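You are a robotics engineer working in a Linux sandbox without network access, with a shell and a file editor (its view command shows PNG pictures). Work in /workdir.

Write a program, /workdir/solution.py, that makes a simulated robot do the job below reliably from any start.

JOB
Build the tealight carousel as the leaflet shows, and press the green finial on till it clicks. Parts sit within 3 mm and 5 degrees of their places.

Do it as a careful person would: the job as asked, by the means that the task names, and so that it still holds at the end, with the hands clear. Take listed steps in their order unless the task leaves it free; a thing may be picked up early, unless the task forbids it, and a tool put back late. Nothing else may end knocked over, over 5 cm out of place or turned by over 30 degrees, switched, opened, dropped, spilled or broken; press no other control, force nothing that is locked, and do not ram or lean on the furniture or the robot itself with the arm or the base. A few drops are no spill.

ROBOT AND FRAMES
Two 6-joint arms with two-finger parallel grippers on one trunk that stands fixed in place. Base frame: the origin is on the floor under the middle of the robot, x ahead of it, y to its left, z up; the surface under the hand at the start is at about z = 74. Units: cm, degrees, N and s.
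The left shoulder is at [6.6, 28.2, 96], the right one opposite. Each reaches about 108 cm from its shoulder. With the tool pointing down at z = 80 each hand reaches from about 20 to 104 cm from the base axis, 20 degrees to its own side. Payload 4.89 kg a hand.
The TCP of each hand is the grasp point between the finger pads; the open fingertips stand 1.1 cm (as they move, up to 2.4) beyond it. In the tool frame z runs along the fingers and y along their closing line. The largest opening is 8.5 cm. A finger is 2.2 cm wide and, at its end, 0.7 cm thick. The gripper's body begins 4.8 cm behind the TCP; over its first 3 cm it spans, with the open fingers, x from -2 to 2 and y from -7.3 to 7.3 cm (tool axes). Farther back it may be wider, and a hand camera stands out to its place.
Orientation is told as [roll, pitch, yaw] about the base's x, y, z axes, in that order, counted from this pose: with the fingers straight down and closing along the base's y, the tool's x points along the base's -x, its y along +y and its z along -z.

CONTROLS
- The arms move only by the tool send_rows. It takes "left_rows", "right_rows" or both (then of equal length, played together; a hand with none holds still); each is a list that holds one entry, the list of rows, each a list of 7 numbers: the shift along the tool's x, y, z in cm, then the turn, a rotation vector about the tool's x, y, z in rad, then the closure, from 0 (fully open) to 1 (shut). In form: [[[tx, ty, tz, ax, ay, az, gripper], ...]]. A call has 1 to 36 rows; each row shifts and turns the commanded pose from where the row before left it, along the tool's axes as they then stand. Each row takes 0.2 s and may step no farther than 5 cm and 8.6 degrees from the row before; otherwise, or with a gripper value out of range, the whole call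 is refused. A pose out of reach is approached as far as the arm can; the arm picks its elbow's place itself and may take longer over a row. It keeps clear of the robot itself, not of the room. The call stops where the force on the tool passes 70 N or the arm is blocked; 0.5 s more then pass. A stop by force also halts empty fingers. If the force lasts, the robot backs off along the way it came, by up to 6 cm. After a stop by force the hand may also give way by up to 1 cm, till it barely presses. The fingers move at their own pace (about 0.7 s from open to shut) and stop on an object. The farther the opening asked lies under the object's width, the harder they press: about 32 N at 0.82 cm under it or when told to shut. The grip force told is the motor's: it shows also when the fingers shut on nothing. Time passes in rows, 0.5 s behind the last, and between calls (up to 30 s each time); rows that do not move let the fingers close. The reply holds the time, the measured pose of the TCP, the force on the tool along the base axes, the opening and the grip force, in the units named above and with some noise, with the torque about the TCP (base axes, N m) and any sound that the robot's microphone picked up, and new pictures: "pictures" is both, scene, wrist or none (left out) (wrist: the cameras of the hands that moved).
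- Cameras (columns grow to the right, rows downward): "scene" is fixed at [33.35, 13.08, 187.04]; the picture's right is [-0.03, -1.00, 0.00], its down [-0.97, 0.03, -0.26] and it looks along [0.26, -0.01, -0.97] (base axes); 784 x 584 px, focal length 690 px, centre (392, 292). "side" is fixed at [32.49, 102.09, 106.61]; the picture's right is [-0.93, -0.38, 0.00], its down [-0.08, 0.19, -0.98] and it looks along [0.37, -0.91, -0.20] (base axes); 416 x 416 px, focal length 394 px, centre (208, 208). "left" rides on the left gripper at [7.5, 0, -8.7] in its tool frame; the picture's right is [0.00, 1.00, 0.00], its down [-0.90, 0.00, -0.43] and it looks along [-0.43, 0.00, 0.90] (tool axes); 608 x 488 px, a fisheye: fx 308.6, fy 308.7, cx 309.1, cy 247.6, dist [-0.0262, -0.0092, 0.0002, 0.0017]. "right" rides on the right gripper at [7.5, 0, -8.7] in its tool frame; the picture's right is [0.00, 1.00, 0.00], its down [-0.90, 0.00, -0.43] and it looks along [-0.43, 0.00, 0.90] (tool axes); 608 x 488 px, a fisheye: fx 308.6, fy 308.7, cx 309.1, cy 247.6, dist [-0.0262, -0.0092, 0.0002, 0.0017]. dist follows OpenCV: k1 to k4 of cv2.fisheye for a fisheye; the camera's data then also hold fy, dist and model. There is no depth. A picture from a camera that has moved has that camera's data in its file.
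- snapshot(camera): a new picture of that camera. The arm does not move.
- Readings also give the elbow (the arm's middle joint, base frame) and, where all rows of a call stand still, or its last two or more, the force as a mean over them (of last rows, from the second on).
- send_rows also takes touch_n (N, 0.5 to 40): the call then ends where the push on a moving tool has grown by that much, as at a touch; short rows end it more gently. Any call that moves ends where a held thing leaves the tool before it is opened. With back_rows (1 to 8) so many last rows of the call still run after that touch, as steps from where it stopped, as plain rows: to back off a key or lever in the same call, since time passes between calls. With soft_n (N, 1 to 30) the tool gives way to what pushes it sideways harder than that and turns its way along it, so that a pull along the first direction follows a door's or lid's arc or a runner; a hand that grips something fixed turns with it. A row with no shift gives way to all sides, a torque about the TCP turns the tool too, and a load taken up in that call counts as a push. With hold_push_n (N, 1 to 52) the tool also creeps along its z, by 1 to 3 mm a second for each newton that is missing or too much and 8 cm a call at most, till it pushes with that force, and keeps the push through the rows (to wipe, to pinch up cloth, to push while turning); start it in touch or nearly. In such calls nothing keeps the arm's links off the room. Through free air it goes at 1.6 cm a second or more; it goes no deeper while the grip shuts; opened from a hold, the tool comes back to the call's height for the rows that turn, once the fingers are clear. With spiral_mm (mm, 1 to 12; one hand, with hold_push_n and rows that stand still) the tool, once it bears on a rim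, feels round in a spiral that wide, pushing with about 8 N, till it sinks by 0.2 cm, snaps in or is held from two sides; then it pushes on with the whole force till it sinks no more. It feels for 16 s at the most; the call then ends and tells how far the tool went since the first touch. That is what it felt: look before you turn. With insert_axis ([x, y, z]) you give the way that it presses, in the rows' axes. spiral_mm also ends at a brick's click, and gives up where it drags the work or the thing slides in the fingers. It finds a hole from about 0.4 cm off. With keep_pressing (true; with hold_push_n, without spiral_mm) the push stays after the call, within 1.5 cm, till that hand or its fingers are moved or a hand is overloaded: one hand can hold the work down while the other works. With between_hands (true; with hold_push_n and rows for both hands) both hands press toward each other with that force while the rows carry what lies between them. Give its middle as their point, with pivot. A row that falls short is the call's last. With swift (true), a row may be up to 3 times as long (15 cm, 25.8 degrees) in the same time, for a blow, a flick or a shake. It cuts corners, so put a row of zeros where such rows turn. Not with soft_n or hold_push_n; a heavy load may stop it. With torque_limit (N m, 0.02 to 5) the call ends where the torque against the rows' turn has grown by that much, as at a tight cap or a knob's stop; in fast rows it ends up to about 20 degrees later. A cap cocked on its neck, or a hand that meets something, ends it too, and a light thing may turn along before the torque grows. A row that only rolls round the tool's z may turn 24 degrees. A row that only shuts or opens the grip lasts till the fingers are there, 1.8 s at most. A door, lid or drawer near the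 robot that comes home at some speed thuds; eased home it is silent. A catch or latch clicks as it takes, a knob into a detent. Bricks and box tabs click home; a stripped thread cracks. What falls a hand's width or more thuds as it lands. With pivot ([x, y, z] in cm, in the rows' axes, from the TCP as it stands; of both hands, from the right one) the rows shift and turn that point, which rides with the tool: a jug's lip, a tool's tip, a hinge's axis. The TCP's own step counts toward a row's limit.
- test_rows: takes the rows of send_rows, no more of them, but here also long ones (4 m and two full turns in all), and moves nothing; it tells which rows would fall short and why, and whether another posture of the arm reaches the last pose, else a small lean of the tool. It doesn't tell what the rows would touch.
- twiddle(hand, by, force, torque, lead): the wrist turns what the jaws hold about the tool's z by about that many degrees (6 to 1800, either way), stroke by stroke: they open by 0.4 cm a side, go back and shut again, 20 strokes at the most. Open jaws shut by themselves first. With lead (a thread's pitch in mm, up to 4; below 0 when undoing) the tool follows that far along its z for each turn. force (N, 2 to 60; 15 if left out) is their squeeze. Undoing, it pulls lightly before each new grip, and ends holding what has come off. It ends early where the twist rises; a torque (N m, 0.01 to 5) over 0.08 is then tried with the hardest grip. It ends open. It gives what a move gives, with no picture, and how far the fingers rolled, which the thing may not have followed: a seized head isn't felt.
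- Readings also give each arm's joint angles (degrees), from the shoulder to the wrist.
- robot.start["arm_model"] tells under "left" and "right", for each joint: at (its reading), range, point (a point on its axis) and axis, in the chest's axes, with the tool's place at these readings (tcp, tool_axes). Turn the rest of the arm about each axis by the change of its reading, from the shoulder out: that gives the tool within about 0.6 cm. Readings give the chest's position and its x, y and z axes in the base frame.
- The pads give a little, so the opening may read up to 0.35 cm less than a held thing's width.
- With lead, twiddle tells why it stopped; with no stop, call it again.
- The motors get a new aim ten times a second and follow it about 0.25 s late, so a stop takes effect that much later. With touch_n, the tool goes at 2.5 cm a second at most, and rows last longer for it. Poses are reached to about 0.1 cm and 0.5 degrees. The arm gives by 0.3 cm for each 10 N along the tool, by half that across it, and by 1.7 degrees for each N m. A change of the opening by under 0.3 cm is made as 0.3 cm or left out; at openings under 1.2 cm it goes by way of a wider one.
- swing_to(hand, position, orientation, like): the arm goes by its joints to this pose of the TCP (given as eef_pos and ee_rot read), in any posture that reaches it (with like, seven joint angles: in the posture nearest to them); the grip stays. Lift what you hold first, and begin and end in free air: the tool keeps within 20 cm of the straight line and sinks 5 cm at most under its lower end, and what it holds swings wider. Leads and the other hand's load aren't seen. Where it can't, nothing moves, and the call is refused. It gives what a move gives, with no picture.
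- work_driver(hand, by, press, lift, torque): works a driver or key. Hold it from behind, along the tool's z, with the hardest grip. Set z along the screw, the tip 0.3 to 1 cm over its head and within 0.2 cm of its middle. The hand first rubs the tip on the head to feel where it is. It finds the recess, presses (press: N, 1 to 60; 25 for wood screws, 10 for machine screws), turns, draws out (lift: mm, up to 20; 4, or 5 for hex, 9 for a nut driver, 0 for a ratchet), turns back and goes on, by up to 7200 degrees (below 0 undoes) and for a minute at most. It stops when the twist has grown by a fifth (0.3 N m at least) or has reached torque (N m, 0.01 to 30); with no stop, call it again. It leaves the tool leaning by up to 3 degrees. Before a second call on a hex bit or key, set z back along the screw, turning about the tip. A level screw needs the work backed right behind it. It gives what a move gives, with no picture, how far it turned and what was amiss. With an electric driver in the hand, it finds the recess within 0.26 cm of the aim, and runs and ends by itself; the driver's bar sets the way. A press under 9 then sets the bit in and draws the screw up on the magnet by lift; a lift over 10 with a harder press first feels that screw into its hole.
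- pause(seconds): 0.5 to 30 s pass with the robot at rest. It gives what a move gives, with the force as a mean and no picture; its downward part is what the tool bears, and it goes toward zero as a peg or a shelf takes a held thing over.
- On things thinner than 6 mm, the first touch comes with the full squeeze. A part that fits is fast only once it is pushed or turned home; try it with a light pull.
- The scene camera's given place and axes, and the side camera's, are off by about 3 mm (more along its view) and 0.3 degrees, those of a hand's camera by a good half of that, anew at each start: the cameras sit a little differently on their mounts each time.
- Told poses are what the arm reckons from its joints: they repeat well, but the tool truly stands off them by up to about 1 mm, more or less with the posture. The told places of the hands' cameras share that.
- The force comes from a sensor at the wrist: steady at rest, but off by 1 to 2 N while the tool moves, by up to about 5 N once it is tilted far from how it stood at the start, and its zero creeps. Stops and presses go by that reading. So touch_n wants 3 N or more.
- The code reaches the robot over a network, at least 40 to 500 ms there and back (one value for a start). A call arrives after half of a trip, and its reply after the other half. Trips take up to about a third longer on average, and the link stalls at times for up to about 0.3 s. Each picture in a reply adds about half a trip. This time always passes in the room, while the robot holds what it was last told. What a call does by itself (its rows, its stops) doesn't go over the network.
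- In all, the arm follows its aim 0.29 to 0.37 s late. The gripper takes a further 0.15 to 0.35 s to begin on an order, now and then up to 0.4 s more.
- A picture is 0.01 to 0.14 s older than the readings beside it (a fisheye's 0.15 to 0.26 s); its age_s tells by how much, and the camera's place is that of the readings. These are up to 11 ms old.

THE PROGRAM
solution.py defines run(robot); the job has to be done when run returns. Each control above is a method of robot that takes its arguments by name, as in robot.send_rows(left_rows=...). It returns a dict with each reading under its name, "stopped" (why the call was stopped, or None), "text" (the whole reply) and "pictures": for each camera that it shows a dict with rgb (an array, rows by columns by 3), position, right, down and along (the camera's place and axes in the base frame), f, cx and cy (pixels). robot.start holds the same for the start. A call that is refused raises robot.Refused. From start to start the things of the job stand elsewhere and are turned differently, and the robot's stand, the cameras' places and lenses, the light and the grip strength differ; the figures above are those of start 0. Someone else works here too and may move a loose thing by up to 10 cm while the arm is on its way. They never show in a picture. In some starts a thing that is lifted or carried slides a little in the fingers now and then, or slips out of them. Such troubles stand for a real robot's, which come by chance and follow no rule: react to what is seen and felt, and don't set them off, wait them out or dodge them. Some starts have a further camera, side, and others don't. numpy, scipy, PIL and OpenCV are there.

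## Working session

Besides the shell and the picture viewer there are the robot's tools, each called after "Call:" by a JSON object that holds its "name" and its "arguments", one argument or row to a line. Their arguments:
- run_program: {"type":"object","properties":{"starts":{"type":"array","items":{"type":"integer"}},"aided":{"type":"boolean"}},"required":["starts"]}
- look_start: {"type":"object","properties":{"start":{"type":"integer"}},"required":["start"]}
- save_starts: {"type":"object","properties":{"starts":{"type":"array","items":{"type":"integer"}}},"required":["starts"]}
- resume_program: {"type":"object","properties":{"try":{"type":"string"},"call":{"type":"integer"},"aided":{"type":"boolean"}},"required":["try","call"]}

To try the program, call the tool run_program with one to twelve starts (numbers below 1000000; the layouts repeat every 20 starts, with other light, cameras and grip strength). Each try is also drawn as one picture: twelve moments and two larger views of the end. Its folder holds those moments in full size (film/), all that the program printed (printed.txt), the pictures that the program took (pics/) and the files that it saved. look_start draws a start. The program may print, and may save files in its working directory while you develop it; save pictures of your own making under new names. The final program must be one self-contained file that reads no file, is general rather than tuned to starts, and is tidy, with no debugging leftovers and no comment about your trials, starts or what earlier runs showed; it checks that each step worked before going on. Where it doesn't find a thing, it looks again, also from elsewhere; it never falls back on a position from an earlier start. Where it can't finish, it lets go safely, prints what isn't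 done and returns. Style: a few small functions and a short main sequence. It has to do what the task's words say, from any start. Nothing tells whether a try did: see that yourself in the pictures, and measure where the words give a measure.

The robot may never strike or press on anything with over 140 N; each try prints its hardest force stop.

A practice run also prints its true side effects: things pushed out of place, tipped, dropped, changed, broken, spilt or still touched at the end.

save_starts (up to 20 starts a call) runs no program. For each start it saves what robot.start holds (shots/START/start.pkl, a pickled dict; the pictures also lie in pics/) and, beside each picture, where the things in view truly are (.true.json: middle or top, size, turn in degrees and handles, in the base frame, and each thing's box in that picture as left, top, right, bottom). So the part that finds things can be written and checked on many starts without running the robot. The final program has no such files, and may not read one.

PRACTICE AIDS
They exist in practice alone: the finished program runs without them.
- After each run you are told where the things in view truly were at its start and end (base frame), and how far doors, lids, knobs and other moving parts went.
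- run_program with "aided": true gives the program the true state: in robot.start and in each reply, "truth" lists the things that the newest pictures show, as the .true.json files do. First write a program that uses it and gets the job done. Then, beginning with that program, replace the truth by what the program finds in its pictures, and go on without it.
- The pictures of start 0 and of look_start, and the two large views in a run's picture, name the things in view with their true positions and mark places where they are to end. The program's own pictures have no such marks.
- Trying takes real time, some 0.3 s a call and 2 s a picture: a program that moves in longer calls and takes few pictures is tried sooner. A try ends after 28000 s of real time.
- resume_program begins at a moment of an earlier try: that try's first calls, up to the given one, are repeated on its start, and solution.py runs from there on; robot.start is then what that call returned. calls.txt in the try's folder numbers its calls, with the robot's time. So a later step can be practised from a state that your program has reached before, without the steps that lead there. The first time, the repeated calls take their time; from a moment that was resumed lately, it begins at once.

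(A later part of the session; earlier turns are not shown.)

Call:
{"name": "run_program", "arguments": {
  "starts": [56,57,58,59,60,61,62,63,64,65,66,67]
}}

```text
start 56: the program ran to its end; ended at 1233 s after 608 calls; force stops 0; side effects: none; picture: runs/028_start56/film.png
truly, at the start (base frame, cm): carousel base middle [72.9, 3.5, 76.0], turned -90.0 degrees; tealight middle [63.2, 37.1, 75.1], turned 42.0 degrees; tealight middle [56.3, 19.7, 75.1], turned -161.0 degrees; tealight middle [71.6, 38.6, 75.1], turned -27.0 degrees; tealight middle [68.9, 18.8, 75.1], turned 150.0 degrees; green mast middle [77.9, 29.3, 80.3], turned 87.0 degrees; brass spindle middle [85.1, 18.5, 77.5], turned -148.0 degrees; red hub middle [52.2, -18.8, 75.3], turned 65.0 degrees; wooden vane middle [54.4, -0.2, 75.1], turned -42.0 degrees; wooden vane middle [79.8, -13.2, 75.1], turned 31.0 degrees; wooden vane middle [57.9, -32.5, 75.1], turned -8.0 degrees; wooden vane middle [88.1, -11.4, 75.1], turned 65.0 degrees; wooden vane middle [58.2, -10.4, 75.1], turned -12.0 degrees; wooden vane middle [87.5, -35.4, 75.1], turned 95.0 degrees; green finial middle [87.5, -0.9, 74.9], turned 52.0 degrees; mast holder middle [77.8, 26.6, 75.3], turned -93.0 degrees
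truly, at the end (base frame, cm): carousel base middle [72.9, 3.5, 76.0], turned -90.0 degrees; tealight middle [77.6, -1.2, 76.9], turned 15.0 degrees; tealight middle [77.5, 8.2, 76.9], turned -162.0 degrees; tealight middle [68.2, -1.1, 76.9], turned -55.0 degrees; tealight middle [68.2, 8.1, 76.9], turned 135.0 degrees; green mast middle [72.9, 3.5, 81.5], turned 69.0 degrees; brass spindle middle [72.9, 3.5, 89.0], turned -163.0 degrees; red hub middle [72.9, 3.5, 90.0], turned 92.0 degrees; wooden vane middle [67.2, 6.5, 91.0], turned 152.0 degrees; wooden vane middle [78.4, 6.8, 91.0], turned 32.0 degrees; wooden vane middle [73.1, -3.0, 91.0], turned -88.0 degrees; wooden vane middle [72.7, 9.9, 91.0], turned 92.0 degrees; wooden vane middle [78.6, 0.4, 91.0], turned -28.0 degrees; wooden vane middle [67.4, 0.1, 91.0], turned -148.0 degrees; green finial middle [72.9, 3.5, 93.1], turned -98.0 degrees; pink tablet middle [41.9, -62.0, 79.0], turned -90.0 degrees
Trouble: the tealight slipped out of the left hand.
Trouble: the vane slipped out of the right hand.
The carousel is built, and the finial has clicked on.

start 57: the program ran to its end; ended at 1185 s after 588 calls; force stops 0; side effects: none; picture: runs/028_start57/film.png
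truly, at the start (base frame, cm): carousel base middle [62.7, 10.7, 76.0], turned -89.0 degrees; tealight middle [72.7, 39.3, 75.1], turned 110.0 degrees; tealight middle [53.5, 27.9, 75.1], turned -138.0 degrees; tealight middle [39.0, 18.7, 75.1], turned 171.0 degrees; tealight middle [63.3, 44.8, 75.1], turned -126.0 degrees; green mast middle [61.3, 32.3, 80.3], turned 87.0 degrees; brass spindle middle [48.9, 22.5, 77.5], turned 18.0 degrees; red hub middle [43.6, 6.8, 75.3], turned -61.0 degrees; wooden vane middle [43.7, -28.0, 75.1], turned -142.0 degrees; wooden vane middle [45.6, -16.3, 75.1], turned 152.0 degrees; wooden vane middle [78.2, -30.8, 75.1], turned -51.0 degrees; wooden vane middle [67.1, -41.7, 75.1], turned 170.0 degrees; wooden vane middle [74.3, -17.5, 75.1], turned -114.0 degrees; wooden vane middle [56.2, -14.1, 75.1], turned 78.0 degrees; green finial middle [45.7, -4.3, 74.9], turned -178.0 degrees; mast holder middle [61.1, 29.6, 75.3], turned -93.0 degrees
truly, at the end (base frame, cm): carousel base middle [62.7, 10.7, 76.0], turned -89.0 degrees; tealight middle [67.3, 15.5, 76.9], turned 94.0 degrees; tealight middle [57.9, 15.4, 76.9], turned -151.0 degrees; tealight middle [67.5, 6.2, 76.9], turned 169.0 degrees; tealight middle [58.2, 6.1, 76.9], turned -170.0 degrees; green mast middle [62.7, 10.7, 81.5], turned 71.0 degrees; brass spindle middle [62.7, 10.7, 89.0], turned 8.0 degrees; red hub middle [62.7, 10.7, 90.0], turned -59.0 degrees; wooden vane middle [65.9, 16.4, 91.0], turned 61.0 degrees; wooden vane middle [59.6, 5.1, 91.0], turned -119.0 degrees; wooden vane middle [59.5, 16.3, 91.0], turned 121.0 degrees; wooden vane middle [56.3, 10.6, 91.0], turned -179.0 degrees; wooden vane middle [66.0, 5.2, 91.0], turned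 -59.0 degrees; wooden vane middle [69.2, 10.8, 91.0], turned 1.0 degrees; green finial middle [62.7, 10.7, 93.1], turned -89.0 degrees; pink tablet middle [31.9, -57.0, 79.0], turned -90.0 degrees
Trouble: the vane slipped out of the left hand.
The carousel is built, and the finial has clicked on.

start 58: the program ran to its end; ended at 1139 s after 538 calls; force stops 0; side effects: none; picture: runs/028_start58/film.png
truly, at the start (base frame, cm): carousel base middle [69.7, 8.2, 76.0], turned -88.0 degrees; tealight middle [40.1, 26.6, 75.1], turned -137.0 degrees; tealight middle [48.5, 28.8, 75.1], turned -79.0 degrees; tealight middle [63.4, 30.5, 75.1], turned 100.0 degrees; tealight middle [59.6, 23.0, 75.1], turned -90.0 degrees; green mast middle [74.9, 36.6, 80.3], turned 78.0 degrees; brass spindle middle [76.5, 21.0, 77.5], turned 68.0 degrees; red hub middle [49.6, 0.4, 75.3], turned 57.0 degrees; wooden vane middle [44.2, 11.9, 75.1], turned 137.0 degrees; wooden vane middle [56.9, -9.2, 75.1], turned 85.0 degrees; wooden vane middle [80.6, -9.8, 75.1], turned 89.0 degrees; wooden vane middle [82.2, -22.4, 75.1], turned -29.0 degrees; wooden vane middle [41.9, -16.0, 75.1], turned -105.0 degrees; wooden vane middle [56.2, -23.9, 75.1], turned -74.0 degrees; green finial middle [84.9, -41.5, 74.9], turned 112.0 degrees; vane holder middle [67.2, -19.5, 75.4], turned -90.0 degrees
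truly, at the end (base frame, cm): carousel base middle [69.7, 8.2, 76.0], turned -88.0 degrees; tealight middle [65.1, 3.3, 76.9], turned -154.0 degrees; tealight middle [74.5, 3.7, 76.9], turned -94.0 degrees; tealight middle [74.2, 13.1, 76.9], turned 87.0 degrees; tealight middle [64.8, 12.7, 76.9], turned -101.0 degrees; green mast middle [69.7, 8.2, 81.5], turned 57.0 degrees; brass spindle middle [69.7, 8.2, 89.0], turned 60.0 degrees; red hub middle [69.7, 8.2, 90.0], turned 62.0 degrees; wooden vane middle [66.3, 13.6, 91.0], turned 122.0 degrees; wooden vane middle [73.1, 2.7, 91.0], turned -58.0 degrees; wooden vane middle [76.1, 8.4, 91.0], turned 2.0 degrees; wooden vane middle [66.6, 2.5, 91.0], turned -118.0 degrees; wooden vane middle [63.2, 7.9, 91.0], turned -178.0 degrees; wooden vane middle [72.7, 13.8, 91.0], turned 62.0 degrees; green finial middle [69.7, 8.2, 93.1], turned -73.0 degrees; pink tablet middle [36.9, -57.0, 79.0], turned -90.0 degrees
The carousel is built, and the finial has clicked on.

start 59: the program ran to its end; ended at 1151 s after 575 calls; force stops 0; side effects: none; picture: runs/028_start59/film.png
truly, at the start (base frame, cm): carousel base middle [62.9, 8.5, 76.0], turned -90.0 degrees; tealight middle [60.9, 30.9, 75.1], turned -18.0 degrees; tealight middle [58.1, 23.1, 75.1], turned -152.0 degrees; tealight middle [45.9, 16.2, 75.1], turned -26.0 degrees; tealight middle [52.6, 35.1, 75.1], turned -132.0 degrees; green mast middle [70.0, 29.2, 80.3], turned 86.0 degrees; brass spindle middle [47.5, 22.9, 77.5], turned 165.0 degrees; red hub middle [75.7, -39.3, 75.3], turned -174.0 degrees; wooden vane middle [44.3, 6.6, 75.1], turned 75.0 degrees; wooden vane middle [36.6, -14.2, 75.1], turned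 -44.0 degrees; wooden vane middle [51.3, -9.3, 75.1], turned -15.0 degrees; wooden vane middle [81.2, -1.3, 75.1], turned -34.0 degrees; wooden vane middle [81.2, -25.5, 75.1], turned -55.0 degrees; wooden vane middle [49.0, -22.4, 75.1], turned 111.0 degrees; green finial middle [48.2, -5.2, 74.9], turned 165.0 degrees; vane holder middle [62.2, -19.5, 75.4], turned -90.0 degrees
truly, at the end (base frame, cm): carousel base middle [62.9, 8.5, 76.0], turned -90.0 degrees; tealight middle [67.5, 3.8, 76.9], turned -51.0 degrees; tealight middle [58.2, 13.2, 76.9], turned -168.0 degrees; tealight middle [58.2, 3.9, 76.9], turned -37.0 degrees; tealight middle [67.6, 13.1, 76.9], turned -151.0 degrees; green mast middle [62.9, 8.5, 81.5], turned 66.0 degrees; brass spindle middle [62.9, 8.5, 89.0], turned 149.0 degrees; red hub middle [62.9, 8.5, 90.0], turned -119.0 degrees; wooden vane middle [59.8, 2.9, 91.0], turned -119.0 degrees; wooden vane middle [59.7, 14.0, 91.0], turned 121.0 degrees; wooden vane middle [69.4, 8.6, 91.0], turned 1.0 degrees; wooden vane middle [66.2, 3.0, 91.0], turned -59.0 degrees; wooden vane middle [56.5, 8.4, 91.0], turned -179.0 degrees; wooden vane middle [66.1, 14.1, 91.0], turned 61.0 degrees; green finial middle [62.9, 8.5, 93.1], turned -75.0 degrees; pink tablet middle [31.9, -57.0, 79.0], turned -90.0 degrees
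Trouble: the right hand did not get there: it fell short.
The carousel is built, and the finial has clicked on.

start 60: the program ran to its end; ended at 1217 s after 566 calls; force stops 0; side effects: none; picture: runs/028_start60/film.png
truly, at the start (base frame, cm): carousel base middle [63.8, 7.8, 76.0], turned -86.0 degrees; tealight middle [40.6, 22.2, 75.1], turned -24.0 degrees; tealight middle [68.1, 24.7, 75.1], turned 98.0 degrees; tealight middle [80.8, 14.9, 75.1], turned 24.0 degrees; tealight middle [47.6, 10.2, 75.1], turned 122.0 degrees; green mast middle [59.7, 36.8, 80.3], turned 74.0 degrees; brass spindle middle [60.2, 23.4, 77.5], turned -126.0 degrees; red hub middle [37.9, 13.5, 75.3], turned -176.0 degrees; wooden vane middle [55.9, -9.3, 75.1], turned 3.0 degrees; wooden vane middle [83.3, -6.9, 75.1], turned -20.0 degrees; wooden vane middle [84.3, -19.7, 75.1], turned -119.0 degrees; wooden vane middle [35.5, -2.3, 75.1], turned -13.0 degrees; wooden vane middle [46.1, -20.5, 75.1], turned -114.0 degrees; wooden vane middle [48.6, -32.6, 75.1], turned 111.0 degrees; green finial middle [52.1, -17.1, 74.9], turned -34.0 degrees; mast holder middle [58.9, 34.1, 75.3], turned -106.0 degrees
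truly, at the end (base frame, cm): carousel base middle [63.8, 7.8, 76.0], turned -86.0 degrees; tealight middle [68.8, 3.4, 76.9], turned -34.0 degrees; tealight middle [68.2, 12.7, 76.9], turned 84.0 degrees; tealight middle [58.8, 12.1, 76.9], turned 17.0 degrees; tealight middle [59.4, 2.8, 76.9], turned 123.0 degrees; green mast middle [63.8, 7.8, 81.5], turned 40.0 degrees; brass spindle middle [63.8, 7.8, 89.0], turned -137.0 degrees; red hub middle [63.8, 7.7, 90.0], turned -176.0 degrees; wooden vane middle [67.5, 2.4, 91.0], turned -56.0 degrees; wooden vane middle [61.0, 1.9, 91.0], turned -116.0 degrees; wooden vane middle [70.3, 8.2, 91.0], turned 4.0 degrees; wooden vane middle [60.2, 13.1, 91.0], turned 124.0 degrees; wooden vane middle [57.4, 7.3, 91.0], turned -176.0 degrees; wooden vane middle [66.6, 13.6, 91.0], turned 64.0 degrees; green finial middle [63.8, 7.8, 93.1], turned 163.0 degrees; pink tablet middle [31.9, -57.0, 79.0], turned -90.0 degrees
Trouble: the finial slipped out of the left hand.
The carousel is built, and the finial has clicked on.

start 61: the program ran to its end; ended at 1181 s after 562 calls; force stops 0; side effects: none; picture: runs/028_start61/film.png
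truly, at the start (base frame, cm): carousel base middle [84.0, -2.0, 76.0], turned 9.0 degrees; tealight middle [62.7, 9.0, 75.1], turned 62.0 degrees; tealight middle [67.1, 40.1, 75.1], turned 164.0 degrees; tealight middle [52.2, 18.9, 75.1], turned -83.0 degrees; tealight middle [64.7, 28.4, 75.1], turned -17.0 degrees; green mast middle [73.0, 23.7, 80.3], turned 94.0 degrees; brass spindle middle [68.1, 5.0, 77.5], turned 107.0 degrees; red hub middle [66.8, -1.5, 75.3], turned -85.0 degrees; wooden vane middle [73.3, -40.2, 75.1], turned -109.0 degrees; wooden vane middle [73.0, -17.6, 76.5], turned 0.0 degrees; wooden vane middle [47.1, 2.1, 75.1], turned 5.0 degrees; wooden vane middle [55.0, -32.8, 75.1], turned -110.0 degrees; wooden vane middle [55.2, -11.6, 75.1], turned 90.0 degrees; wooden vane middle [77.1, -26.3, 75.1], turned 170.0 degrees; green finial middle [84.7, -35.0, 74.9], turned 52.0 degrees; vane holder middle [67.2, -24.5, 75.4], turned -90.0 degrees
truly, at the end (base frame, cm): carousel base middle [84.0, -2.0, 76.0], turned 9.0 degrees; tealight middle [78.7, 1.8, 76.9], turned 49.0 degrees; tealight middle [88.0, 3.4, 76.9], turned 153.0 degrees; tealight middle [89.4, -5.9, 76.9], turned 174.0 degrees; tealight middle [80.1, -7.3, 76.9], turned -50.0 degrees; green mast middle [84.0, -2.0, 81.5], turned -6.0 degrees; brass spindle middle [84.0, -2.0, 89.0], turned 57.0 degrees; red hub middle [84.0, -2.0, 90.0], turned -83.0 degrees; wooden vane middle [78.9, -5.9, 91.0], turned -143.0 degrees; wooden vane middle [78.1, 0.5, 91.0], turned 157.0 degrees; wooden vane middle [89.2, 1.9, 91.0], turned 37.0 degrees; wooden vane middle [84.9, -8.4, 91.0], turned -83.0 degrees; wooden vane middle [83.2, 4.4, 91.0], turned 97.0 degrees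; wooden vane middle [90.0, -4.5, 91.0], turned -23.0 degrees; green finial middle [84.0, -2.0, 93.1], turned 158.0 degrees; pink tablet middle [36.9, -62.0, 79.0], turned -90.0 degrees
Trouble: the finial did not click.
The carousel is built, and the finial has clicked on.

start 62: the program ran to its end; ended at 1112 s after 558 calls; force stops 0; side effects: none; picture: runs/028_start62/film.png
truly, at the start (base frame, cm): carousel base middle [49.5, 5.5, 76.0], turned -8.0 degrees; tealight middle [66.5, 30.5, 75.1], turned -3.0 degrees; tealight middle [72.1, 40.5, 75.1], turned 14.0 degrees; tealight middle [56.0, 28.4, 75.1], turned 145.0 degrees; tealight middle [68.5, 7.3, 75.1], turned -13.0 degrees; green mast middle [66.0, 22.8, 80.3], turned 108.0 degrees; brass spindle middle [78.5, 0.3, 77.5], turned -114.0 degrees; red hub middle [91.3, -15.1, 75.3], turned 136.0 degrees; wooden vane middle [86.7, -25.1, 75.1], turned -19.0 degrees; wooden vane middle [53.8, -20.1, 75.1], turned -35.0 degrees; wooden vane middle [80.7, 12.0, 75.1], turned 94.0 degrees; wooden vane middle [72.6, -18.7, 76.5], turned 4.0 degrees; wooden vane middle [90.8, -2.1, 75.1], turned -52.0 degrees; wooden vane middle [55.6, -34.7, 75.1], turned -61.0 degrees; green finial middle [34.9, -0.5, 74.9], turned -177.0 degrees; vane holder middle [66.7, -16.8, 75.4], turned -86.0 degrees
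truly, at the end (base frame, cm): carousel base middle [49.5, 5.5, 76.0], turned -8.0 degrees; tealight middle [53.4, 0.1, 76.9], turned -26.0 degrees; tealight middle [44.2, 1.5, 76.9], turned -22.0 degrees; tealight middle [45.5, 10.7, 76.9], turned 120.0 degrees; tealight middle [54.7, 9.4, 76.9], turned -23.0 degrees; green mast middle [49.5, 5.5, 81.5], turned 94.0 degrees; brass spindle middle [49.5, 5.5, 89.0], turned -126.0 degrees; red hub middle [49.5, 5.4, 90.0], turned 173.0 degrees; wooden vane middle [45.6, 0.3, 91.0], turned -127.0 degrees; wooden vane middle [52.0, -0.5, 91.0], turned -67.0 degrees; wooden vane middle [43.1, 6.2, 91.0], turned 173.0 degrees; wooden vane middle [55.9, 4.7, 91.0], turned -7.0 degrees; wooden vane middle [46.9, 11.4, 91.0], turned 113.0 degrees; wooden vane middle [53.3, 10.6, 91.0], turned 53.0 degrees; green finial middle [49.5, 5.4, 93.1], turned 123.0 degrees; pink tablet middle [36.9, -57.0, 79.0], turned -90.0 degrees
The carousel is built, and the finial has clicked on.

start 63: the program ran to its end; ended at 1245 s after 537 calls; force stops 0; side effects: none; picture: runs/028_start63/film.png
truly, at the start (base frame, cm): carousel base middle [71.5, 13.0, 76.0], turned -95.0 degrees; tealight middle [63.0, 45.1, 75.1], turned -126.0 degrees; tealight middle [58.1, 37.3, 75.1], turned -110.0 degrees; tealight middle [71.2, 49.6, 75.1], turned 177.0 degrees; tealight middle [45.0, 45.8, 75.1], turned 133.0 degrees; green mast middle [67.2, 34.3, 80.3], turned 92.0 degrees; brass spindle middle [56.9, 18.9, 77.5], turned -99.0 degrees; red hub middle [53.6, -14.3, 75.3], turned 46.0 degrees; wooden vane middle [79.2, -4.5, 75.1], turned -76.0 degrees; wooden vane middle [65.8, -28.7, 76.3], turned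 -25.0 degrees; wooden vane middle [81.8, -34.3, 75.1], turned 78.0 degrees; wooden vane middle [88.6, -8.5, 75.1], turned 23.0 degrees; wooden vane middle [48.9, 4.0, 75.1], turned 72.0 degrees; wooden vane middle [61.9, -6.6, 75.1], turned -107.0 degrees; green finial middle [55.7, 26.4, 74.9], turned -34.0 degrees; vane holder middle [67.2, -14.5, 75.4], turned -90.0 degrees
truly, at the end (base frame, cm): carousel base middle [71.5, 13.0, 76.0], turned -95.0 degrees; tealight middle [76.5, 17.3, 76.9], turned -146.0 degrees; tealight middle [67.3, 18.1, 76.9], turned -133.0 degrees; tealight middle [66.4, 8.7, 76.9], turned 142.0 degrees; tealight middle [75.7, 8.0, 76.9], turned 97.0 degrees; green mast middle [71.5, 13.0, 81.5], turned 73.0 degrees; brass spindle middle [71.5, 13.0, 89.0], turned -97.0 degrees; red hub middle [71.5, 13.0, 90.0], turned 85.0 degrees; wooden vane middle [70.9, 6.6, 91.0], turned -95.0 degrees; wooden vane middle [72.1, 19.4, 91.0], turned 85.0 degrees; wooden vane middle [66.2, 16.7, 91.0], turned 145.0 degrees; wooden vane middle [77.4, 15.7, 91.0], turned 25.0 degrees; wooden vane middle [65.7, 10.3, 91.0], turned -155.0 degrees; wooden vane middle [76.8, 9.3, 91.0], turned -35.0 degrees; green finial middle [71.5, 13.0, 93.1], turned -169.0 degrees; pink tablet middle [36.9, -52.0, 79.0], turned -90.0 degrees
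The carousel is built, and the finial has clicked on.

start 64: the program ran to its end; ended at 1314 s after 585 calls; force stops 0; side effects: none; picture: runs/028_start64/film.png
truly, at the start (base frame, cm): carousel base middle [66.1, 15.7, 76.0], turned -77.0 degrees; tealight middle [80.6, 33.1, 75.1], turned -101.0 degrees; tealight middle [62.1, 38.6, 75.1], turned -15.0 degrees; tealight middle [48.1, 36.5, 75.1], turned 26.0 degrees; tealight middle [74.3, 44.7, 75.1], turned -170.0 degrees; green mast middle [74.0, 38.2, 80.3], turned 91.0 degrees; brass spindle middle [63.9, 32.8, 77.5], turned -45.0 degrees; red hub middle [41.0, 4.0, 75.3], turned -88.0 degrees; wooden vane middle [51.4, 6.4, 75.1], turned -100.0 degrees; wooden vane middle [55.0, -20.7, 75.1], turned -93.0 degrees; wooden vane middle [73.0, -12.2, 76.5], turned 0.0 degrees; wooden vane middle [91.3, 12.7, 75.1], turned 39.0 degrees; wooden vane middle [76.5, -37.4, 75.1], turned -48.0 degrees; wooden vane middle [61.0, -36.6, 75.1], turned -107.0 degrees; green finial middle [74.7, -22.7, 74.9], turned -103.0 degrees; vane holder middle [67.2, -14.5, 75.4], turned -90.0 degrees
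truly, at the end (base frame, cm): carousel base middle [66.1, 15.7, 76.0], turned -77.0 degrees; tealight middle [69.6, 21.3, 76.9], turned -107.0 degrees; tealight middle [60.6, 19.3, 76.9], turned -41.0 degrees; tealight middle [71.7, 12.2, 76.9], turned 7.0 degrees; tealight middle [62.6, 10.1, 76.9], turned 159.0 degrees; green mast middle [66.1, 15.7, 81.5], turned 65.0 degrees; brass spindle middle [66.1, 15.7, 89.0], turned -66.0 degrees; red hub middle [66.2, 15.7, 90.0], turned -78.0 degrees; wooden vane middle [60.0, 17.7, 91.0], turned 162.0 degrees; wooden vane middle [61.4, 11.4, 91.0], turned -138.0 degrees; wooden vane middle [67.5, 9.4, 91.0], turned -78.0 degrees; wooden vane middle [64.9, 22.0, 91.0], turned 102.0 degrees; wooden vane middle [71.0, 20.0, 91.0], turned 42.0 degrees; wooden vane middle [72.3, 13.7, 91.0], turned -18.0 degrees; green finial middle [66.1, 15.7, 93.1], turned -62.0 degrees; pink tablet middle [36.9, -52.0, 79.0], turned -90.0 degrees
Trouble: the vane slipped out of the left hand.
Trouble: the vane slipped out of the right hand.
The carousel is built, and the finial has clicked on.

start 65: the program ran to its end; ended at 1285 s after 593 calls; force stops 0; side effects: none; picture: runs/028_start65/film.png
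truly, at the start (base frame, cm): carousel base middle [66.3, 2.5, 76.0], turned -93.0 degrees; tealight middle [55.7, 25.6, 75.1], turned -104.0 degrees; tealight middle [73.0, 27.4, 75.1], turned 41.0 degrees; tealight middle [49.4, 20.2, 75.1], turned 69.0 degrees; tealight middle [42.1, 33.2, 75.1], turned -153.0 degrees; green mast middle [65.8, 29.2, 80.3], turned 92.0 degrees; brass spindle middle [88.0, 5.9, 77.5], turned -123.0 degrees; red hub middle [88.8, -0.7, 75.3], turned -164.0 degrees; wooden vane middle [46.8, 11.0, 75.1], turned 137.0 degrees; wooden vane middle [47.6, 0.0, 75.1], turned 141.0 degrees; wooden vane middle [82.6, -43.0, 75.1], turned -17.0 degrees; wooden vane middle [40.6, -11.5, 75.1], turned -142.0 degrees; wooden vane middle [55.8, -19.6, 75.1], turned 55.0 degrees; wooden vane middle [87.8, -19.3, 75.1], turned 58.0 degrees; green finial middle [76.1, -11.9, 74.9], turned 157.0 degrees; vane holder middle [67.2, -24.5, 75.4], turned -90.0 degrees
truly, at the end (base frame, cm): carousel base middle [66.3, 2.6, 76.0], turned -93.0 degrees; tealight middle [61.8, 7.5, 76.9], turned -120.0 degrees; tealight middle [61.5, -2.0, 76.9], turned 9.0 degrees; tealight middle [71.3, 7.0, 76.9], turned 63.0 degrees; tealight middle [70.8, -2.3, 76.9], turned 154.0 degrees; green mast middle [66.3, 2.5, 81.5], turned 62.0 degrees; brass spindle middle [66.3, 2.5, 89.0], turned -133.0 degrees; red hub middle [66.3, 2.5, 90.0], turned -152.0 degrees; wooden vane middle [71.8, -1.0, 91.0], turned -32.0 degrees; wooden vane middle [66.0, -3.9, 91.0], turned -92.0 degrees; wooden vane middle [60.9, 6.0, 91.0], turned 148.0 degrees; wooden vane middle [66.6, 8.9, 91.0], turned 88.0 degrees; wooden vane middle [72.0, 5.5, 91.0], turned 28.0 degrees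; wooden vane middle [60.6, -0.5, 91.0], turned -152.0 degrees; green finial middle [66.3, 2.5, 93.1], turned -4.0 degrees; pink tablet middle [36.9, -62.0, 79.0], turned -90.0 degrees
Trouble: the tealight slipped out of the left hand.
Trouble: the finial is not where it was.
The carousel is built, and the finial has clicked on.

start 66: the program ran to its end; ended at 1196 s after 569 calls; force stops 0; side effects: none; picture: runs/028_start66/film.png
truly, at the start (base frame, cm): carousel base middle [69.1, 15.9, 76.0], turned -93.0 degrees; tealight middle [54.4, 11.7, 75.1], turned -178.0 degrees; tealight middle [43.3, 12.0, 75.1], turned -81.0 degrees; tealight middle [60.2, 34.2, 75.1], turned 119.0 degrees; tealight middle [49.7, 35.5, 75.1], turned 75.0 degrees; green mast middle [69.0, 37.1, 80.3], turned 91.0 degrees; brass spindle middle [83.9, 8.2, 77.5], turned -72.0 degrees; red hub middle [46.9, 2.1, 75.3], turned 71.0 degrees; wooden vane middle [47.7, -9.3, 75.1], turned 11.0 degrees; wooden vane middle [84.1, -9.5, 75.1], turned -91.0 degrees; wooden vane middle [58.6, -9.7, 75.1], turned 124.0 degrees; wooden vane middle [61.0, -24.1, 75.2], turned -75.0 degrees; wooden vane middle [63.9, -37.2, 75.1], turned -154.0 degrees; wooden vane middle [73.0, -26.0, 76.5], turned 0.0 degrees; green finial middle [52.9, -20.6, 74.9], turned 130.0 degrees; vane holder middle [67.2, -14.5, 75.4], turned -90.0 degrees
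truly, at the end (base frame, cm): carousel base middle [69.1, 15.9, 76.0], turned -93.0 degrees; tealight middle [64.2, 11.5, 76.9], turned 178.0 degrees; tealight middle [73.5, 11.0, 76.9], turned -72.0 degrees; tealight middle [64.6, 20.7, 76.9], turned 102.0 degrees; tealight middle [74.0, 20.3, 76.9], turned 57.0 degrees; green mast middle [69.1, 15.9, 81.5], turned 76.0 degrees; brass spindle middle [69.1, 15.9, 89.0], turned -65.0 degrees; red hub middle [69.0, 15.9, 90.0], turned 89.0 degrees; wooden vane middle [74.6, 12.6, 91.0], turned -31.0 degrees; wooden vane middle [68.9, 9.4, 91.0], turned -91.0 degrees; wooden vane middle [74.7, 19.0, 91.0], turned 29.0 degrees; wooden vane middle [63.4, 12.7, 91.0], turned -151.0 degrees; wooden vane middle [69.2, 22.3, 91.0], turned 89.0 degrees; wooden vane middle [63.5, 19.1, 91.0], turned 149.0 degrees; green finial middle [69.1, 15.9, 93.1], turned 45.0 degrees; pink tablet middle [36.9, -52.0, 79.0], turned -90.0 degrees
Trouble: the vane slipped out of the left hand.
Trouble: the finial is not where it was.
The carousel is built, and the finial has clicked on.

start 67: the program ran to its end; ended at 1067 s after 526 calls; force stops 0; side effects: none; picture: runs/028_start67/film.png
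truly, at the start (base frame, cm): carousel base middle [60.0, 10.6, 76.0], turned -81.0 degrees; tealight middle [75.9, 3.0, 75.1], turned 93.0 degrees; tealight middle [80.3, 39.8, 75.1], turned -99.0 degrees; tealight middle [65.4, 37.1, 75.1], turned -30.0 degrees; tealight middle [39.3, 28.7, 75.1], turned -9.0 degrees; green mast middle [76.4, 27.8, 80.3], turned 82.0 degrees; brass spindle middle [66.4, 30.5, 77.5], turned -164.0 degrees; red hub middle [57.3, -7.2, 75.3], turned -177.0 degrees; wooden vane middle [62.1, -19.2, 75.1], turned -121.0 degrees; wooden vane middle [61.0, -33.9, 75.1], turned -119.0 degrees; wooden vane middle [86.1, -15.7, 75.1], turned 11.0 degrees; wooden vane middle [43.4, -15.2, 75.1], turned 156.0 degrees; wooden vane middle [74.5, -25.1, 76.5], turned 2.0 degrees; wooden vane middle [71.3, -37.1, 75.1], turned 173.0 degrees; green finial middle [77.2, -9.4, 74.9], turned 23.0 degrees; vane holder middle [68.5, -18.4, 75.4], turned -88.0 degrees
truly, at the end (base frame, cm): carousel base middle [60.0, 10.6, 76.0], turned -81.0 degrees; tealight middle [65.3, 6.7, 76.9], turned 98.0 degrees; tealight middle [56.1, 5.3, 76.9], turned -134.0 degrees; tealight middle [63.9, 15.9, 76.9], turned -48.0 degrees; tealight middle [54.7, 14.5, 76.9], turned -29.0 degrees; green mast middle [60.0, 10.6, 81.5], turned 70.0 degrees; brass spindle middle [60.0, 10.6, 89.0], turned 178.0 degrees; red hub middle [60.0, 10.6, 90.0], turned -172.0 degrees; wooden vane middle [57.6, 4.6, 91.0], turned -112.0 degrees; wooden vane middle [56.0, 15.6, 91.0], turned 128.0 degrees; wooden vane middle [62.4, 16.6, 91.0], turned 68.0 degrees; wooden vane middle [66.4, 11.5, 91.0], turned 8.0 degrees; wooden vane middle [64.0, 5.5, 91.0], turned -52.0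 degrees; wooden vane middle [53.7, 9.7, 91.0], turned -172.0 degrees; green finial middle [60.0, 10.6, 93.1], turned -66.0 degrees; pink tablet middle [36.9, -57.0, 79.0], turned -90.0 degrees
The carousel is built, and the finial has clicked on.
```

```bash
cd /workdir/dev; grep -B4 -A3 "fell short" ../runs/028_start59/log.txt | cut -c1-230; echo; grep -E "press|TROUBLE|finial" ../runs/028_start61/log.txt | tail -n 52 | sed 's/gap.*F \[/F [/' | cut -c1-130 | awk 'NR<14 || NR%3==0 || /TROUBLE|pressed|measure/'
```

```text
25 measure base 0.83 (62.87 8.47 73.98) yaw -0.1 tilt 0.1 d [ 0.02 -0.01 -0.01]
26 side base 0.90 (62.85 8.50 74.00) yaw -0.1 tilt 0.1 d [-0.02  0.03  0.02]
27 held tealight 0.90 d -0.12 -0.00 0.19 | -0.1 -0.3 -0.1
28 wick [0.39, 0.29] 1.0
29 TROUBLE left t=92.8 gap 3.76 f 7.5 F [0.4, 0.3, 0.2] at [68. 13. 81.] right t=118.5 gap 8.52 f 0.0 F [1.4, 0.5, 0.7] at [ 47.  11. 106.] the right hand did not get there: it fell short  
30 down left t=136.7 gap 3.76 f 7.4 F [0.3, -0.2, -0.2] 
31 measure base 0.91 (62.86 8.46 73.98) yaw -0.0 tilt 0.1 d [-0.01 -0.01 -0.  ]
32 measure tealight 0.97 (58.18 13.15 75.80) yaw -14.0 tilt 1.3 d [ 0.02 -0.04  0.03]

217 install finial 0 t=1003.8
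218 locate finial 0.96 (83.66 -36.38 74.88) yaw -127.9 tilt 89.7
220 measure finial 0.99 (83.68 -36.41 74.91) yaw -127.0 tilt 89.6 d [ 0.03 -0.02  0.03]
223 held finial 0.77 d 0.02 -0.01 0.04 | 0.1 -1.2 -0.1
230 held finial 0.93 d 0.15 -0.01 -0.18 | -0.2 0.5 -0.0
232 measure finial 0.88 (84.10 -1.90 91.73) yaw 161.3 tilt 1.0 d [0.13 0.06 0.22]
234 press right t=1115.6 F [-0.5, 0.4, 3.8]  0.03 0.01 -0.07 | -0.1 -0.4 0.4 False
235 press right t=1116.6 F [-0.7, 0.2, 7.4]  0.03 0.01 -0.05 | -0.1 -0.5 0.4 False
236 press right t=1117.6 F [-0.9, 0.3, 10.3]  0.03 0.02 -0.03 | -0.1 -0.5 0.4 False
237 press right t=1118.6 F [-0.9, -0.1, 13.8]  0.03 0.02 0.02 | -0.1 -0.6 0.4 False
238 press right t=1119.6 F [-1.4, -0.2, 15.3]  0.03 0.01 0.06 | -0.0 -0.6 0.4 False
239 press right t=1120.6 F [-1.5, 0.0, 18.1]  -0.07 0.01 0.10 | -0.0 -0.7 0.4 False
240 press right t=1121.5 F [-0.9, -0.2, 21.5]  -0.07 -0.01 0.13 | -0.0 -0.8 0.4 False
242 press right t=1123.5 F [-1.3, -0.2, 26.0]  -0.09 -0.04 0.15 | 0.1 -0.9 0.3 False
245 press right t=1126.5 F [-2.0, -0.1, 35.5]  -0.17 0.00 0.16 | 0.2 -1.2 0.3 False
248 press right t=1129.4 F [-1.9, -0.6, 45.2]  -0.23 -0.06 0.20 | 0.3 -1.5 0.3 False
251 press right t=1132.4 F [-1.8, -0.4, 54.6]  -0.19 -0.05 0.21 | 0.3 -1.7 0.3 False
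252 pressed right t=1136.8 F [-0.7, 1.2, 0.7]  ['', '']
253 TROUBLE left t=1103.0 F [-0.7, 1.2, 0.7] at [ 84.  -2. 100.] the finial did not click  
262 measure finial 0.93 (84.00 -1.97 91.51) yaw 107.1 tilt 0.8 d [-0.09  0.02 -0.01]
265 press right t=1161.2 F [-0.7, 0.8, 10.5]  0.03 0.01 0.13 | -0.4 0.2 0.3 False
268 pressed right t=1166.5 F [-0.1, 0.9, 0.1]  ['', ' snap']
```

```bash
cd /workdir/dev && ls && cat solution.py 2>/dev/null | head -5; head -30 /workdir/solution.py; cat drop.py; cat drops.txt; cat build.py
```

```text
__pycache__
bak7
base.py
build.py
dbg.py
drop.py
drops.txt
e1.py
e2.py
e3.py
e4.py
e5.py
e6.py
e7.py
ed.py
final.py
fitdev.py
fix0.pkl
good_015.py
ld.py
lg.sh
ov.py
p1_geometry.py
p2_robot.py
p3_parts.py
p4_vision.py
p5_find.py
p6_hand.py
p7_plan.py
p8_job.py
st.py
t1.py
t10.py
t11.py
t12.py
t13.py
t14.py
t15.py
t16.py
t17.py
t18.py
t19.py
t2.py
t20.py
t21.py
t22.py
t23.py
t24.py
t25.py
t26.py
t27.py
t28.py
t29.py
t3.py
t30.py
t31.py
t32.py
t33.py
t34.py
t35.py
t36.py
t37.py
t38.py
t39.py
t4.py
t40.py
t41.py
t5.py
t6.py
t7.py
t8.py
t9.py
tb.py
tp.py
tv.py
vw.py
import sys; sys.path.insert(0,'/workdir/dev')
from p8_job import *
"""forces drops, to practise the recovery"""
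from p8_job import *
import p8_job as J, os, re
ORIG=J.line_up
# start -> list of (kind, number built, how, arg)
exec(open('/workdir/dev/drops.txt').read())
TODO=[]
def line_up(cell,hand):
    part=hand.held
    for job in TODO:
        name,count,how,arg=job
        if part.kind.name==name and len(cell.built(part.kind))==count:
            TODO.remove(job); base=cell.find(BASE); tree=obstacles(cell,part)
            if how=='tilt':
                spots=box(cell.wall-np.arange(37,60,4),range(-24,29,4),[TABLE]); spot=spots[np.argmax(tree.tree.query(spots+Z)[0])]
                Ts=[pose(spot+Z*arg[1])@turn(Z,y)@turn(Y,arg[0])@turn(Z,s)@pose(-part.kind.shape.middle) for y in range(0,360,30) for s in range(0,360,30)]
            else:
                where=np.r_[base.middle[:2]+arg[:2],TABLE+arg[2]]
                Ts=[pose(where)@turn(Y,arg[3])@turn(Z,y)@pose(-part.kind.shape.middle) for y in ([arg[4]] if len(arg)>4 else range(0,360,30))]
            tools=np.array(Ts)@inv(hand.grip); cost=strain(hand,tools[:,None]); room=clearance(tree,tools,hand.width+2,hand.side)
            cost=np.where(room>.3,cost,np.inf)
            if not np.isfinite(cost.min()): log('NODROP',None,job); print('no drop',job); break
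            travel(cell,hand,tools[cost.argmin()]); hand.held=None; hand.set_opening(hand.width+2); hand.follow([hand.tool]*8)
            part.pose=shift(z=TABLE+1-part.middle[2])@part.pose; log('DROP',None,job); raise Trouble(f'forced drop {name}')
    return ORIG(cell,hand)
J.line_up=line_up
RUN=J.run
def run(robot):
    import pickle,glob
    s=min(range(20),key=lambda s:norm(np.array(pickle.load(open(f'/workdir/shots/{s}/start.pkl','rb'))['left_eef_pos'])-robot.start['left_eef_pos']))
    TODO[:]=DROPS.get(s,[]); print('layout',s,os.getcwd()[-14:])
    RUN(robot)
DROPS={13:[('tealight',0,'tilt',(80,4.8)),('hub',0,'at',(-5,0,17,0))],
 17:[('vane',2,'at',(-2,1,24,0)),('finial',0,'at',(-4,-2,24,0))],
 19:[('tealight',1,'tilt',(125,9)),('spindle',0,'at',(-4,-1,17,5)),('hub',0,'tilt',(130,10))],
 14:[('spindle',0,'at',(-3,1,17,10)),('hub',0,'at',(-5,0,24,0)),('finial',0,'at',(4,3,24,0))],
 2:[('tealight',2,'at',(2,-9,7,20)),('vane',4,'at',(0,5,24,0))],
 16:[('tealight',3,'at',(-4,3,8,10)),('vane',3,'at',(5,0,25,0))]}
"""joins the pieces into one self-contained file; with 'dev' writes the importing stub instead"""
import re,sys,glob,ast
if 'dev' in sys.argv:
    open('/workdir/solution.py','w').write("import sys; sys.path.insert(0,'/workdir/dev')\nfrom p8_job import *\n"); sys.exit()
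out=[]
for f in sorted(glob.glob('/workdir/dev/p[1-9]_*.py')):
    lines=[l for l in open(f).read().split('\n') if not re.match(r'from (p\d_\w+|dbg) import',l) and not re.match(r'\s*log\(',l) and '# DEBUG' not in l]
    out.append('\n'.join(lines).strip('\n'))
text='\n\n\n'.join(out)+'\n'
ast.parse(text); open('/workdir/dev/final.py','w').write(text)
if 'final' in sys.argv: open('/workdir/solution.py','w').write(text)
print(len(text.split('\n')),'lines; longest',max(map(len,text.split('\n'))))
```

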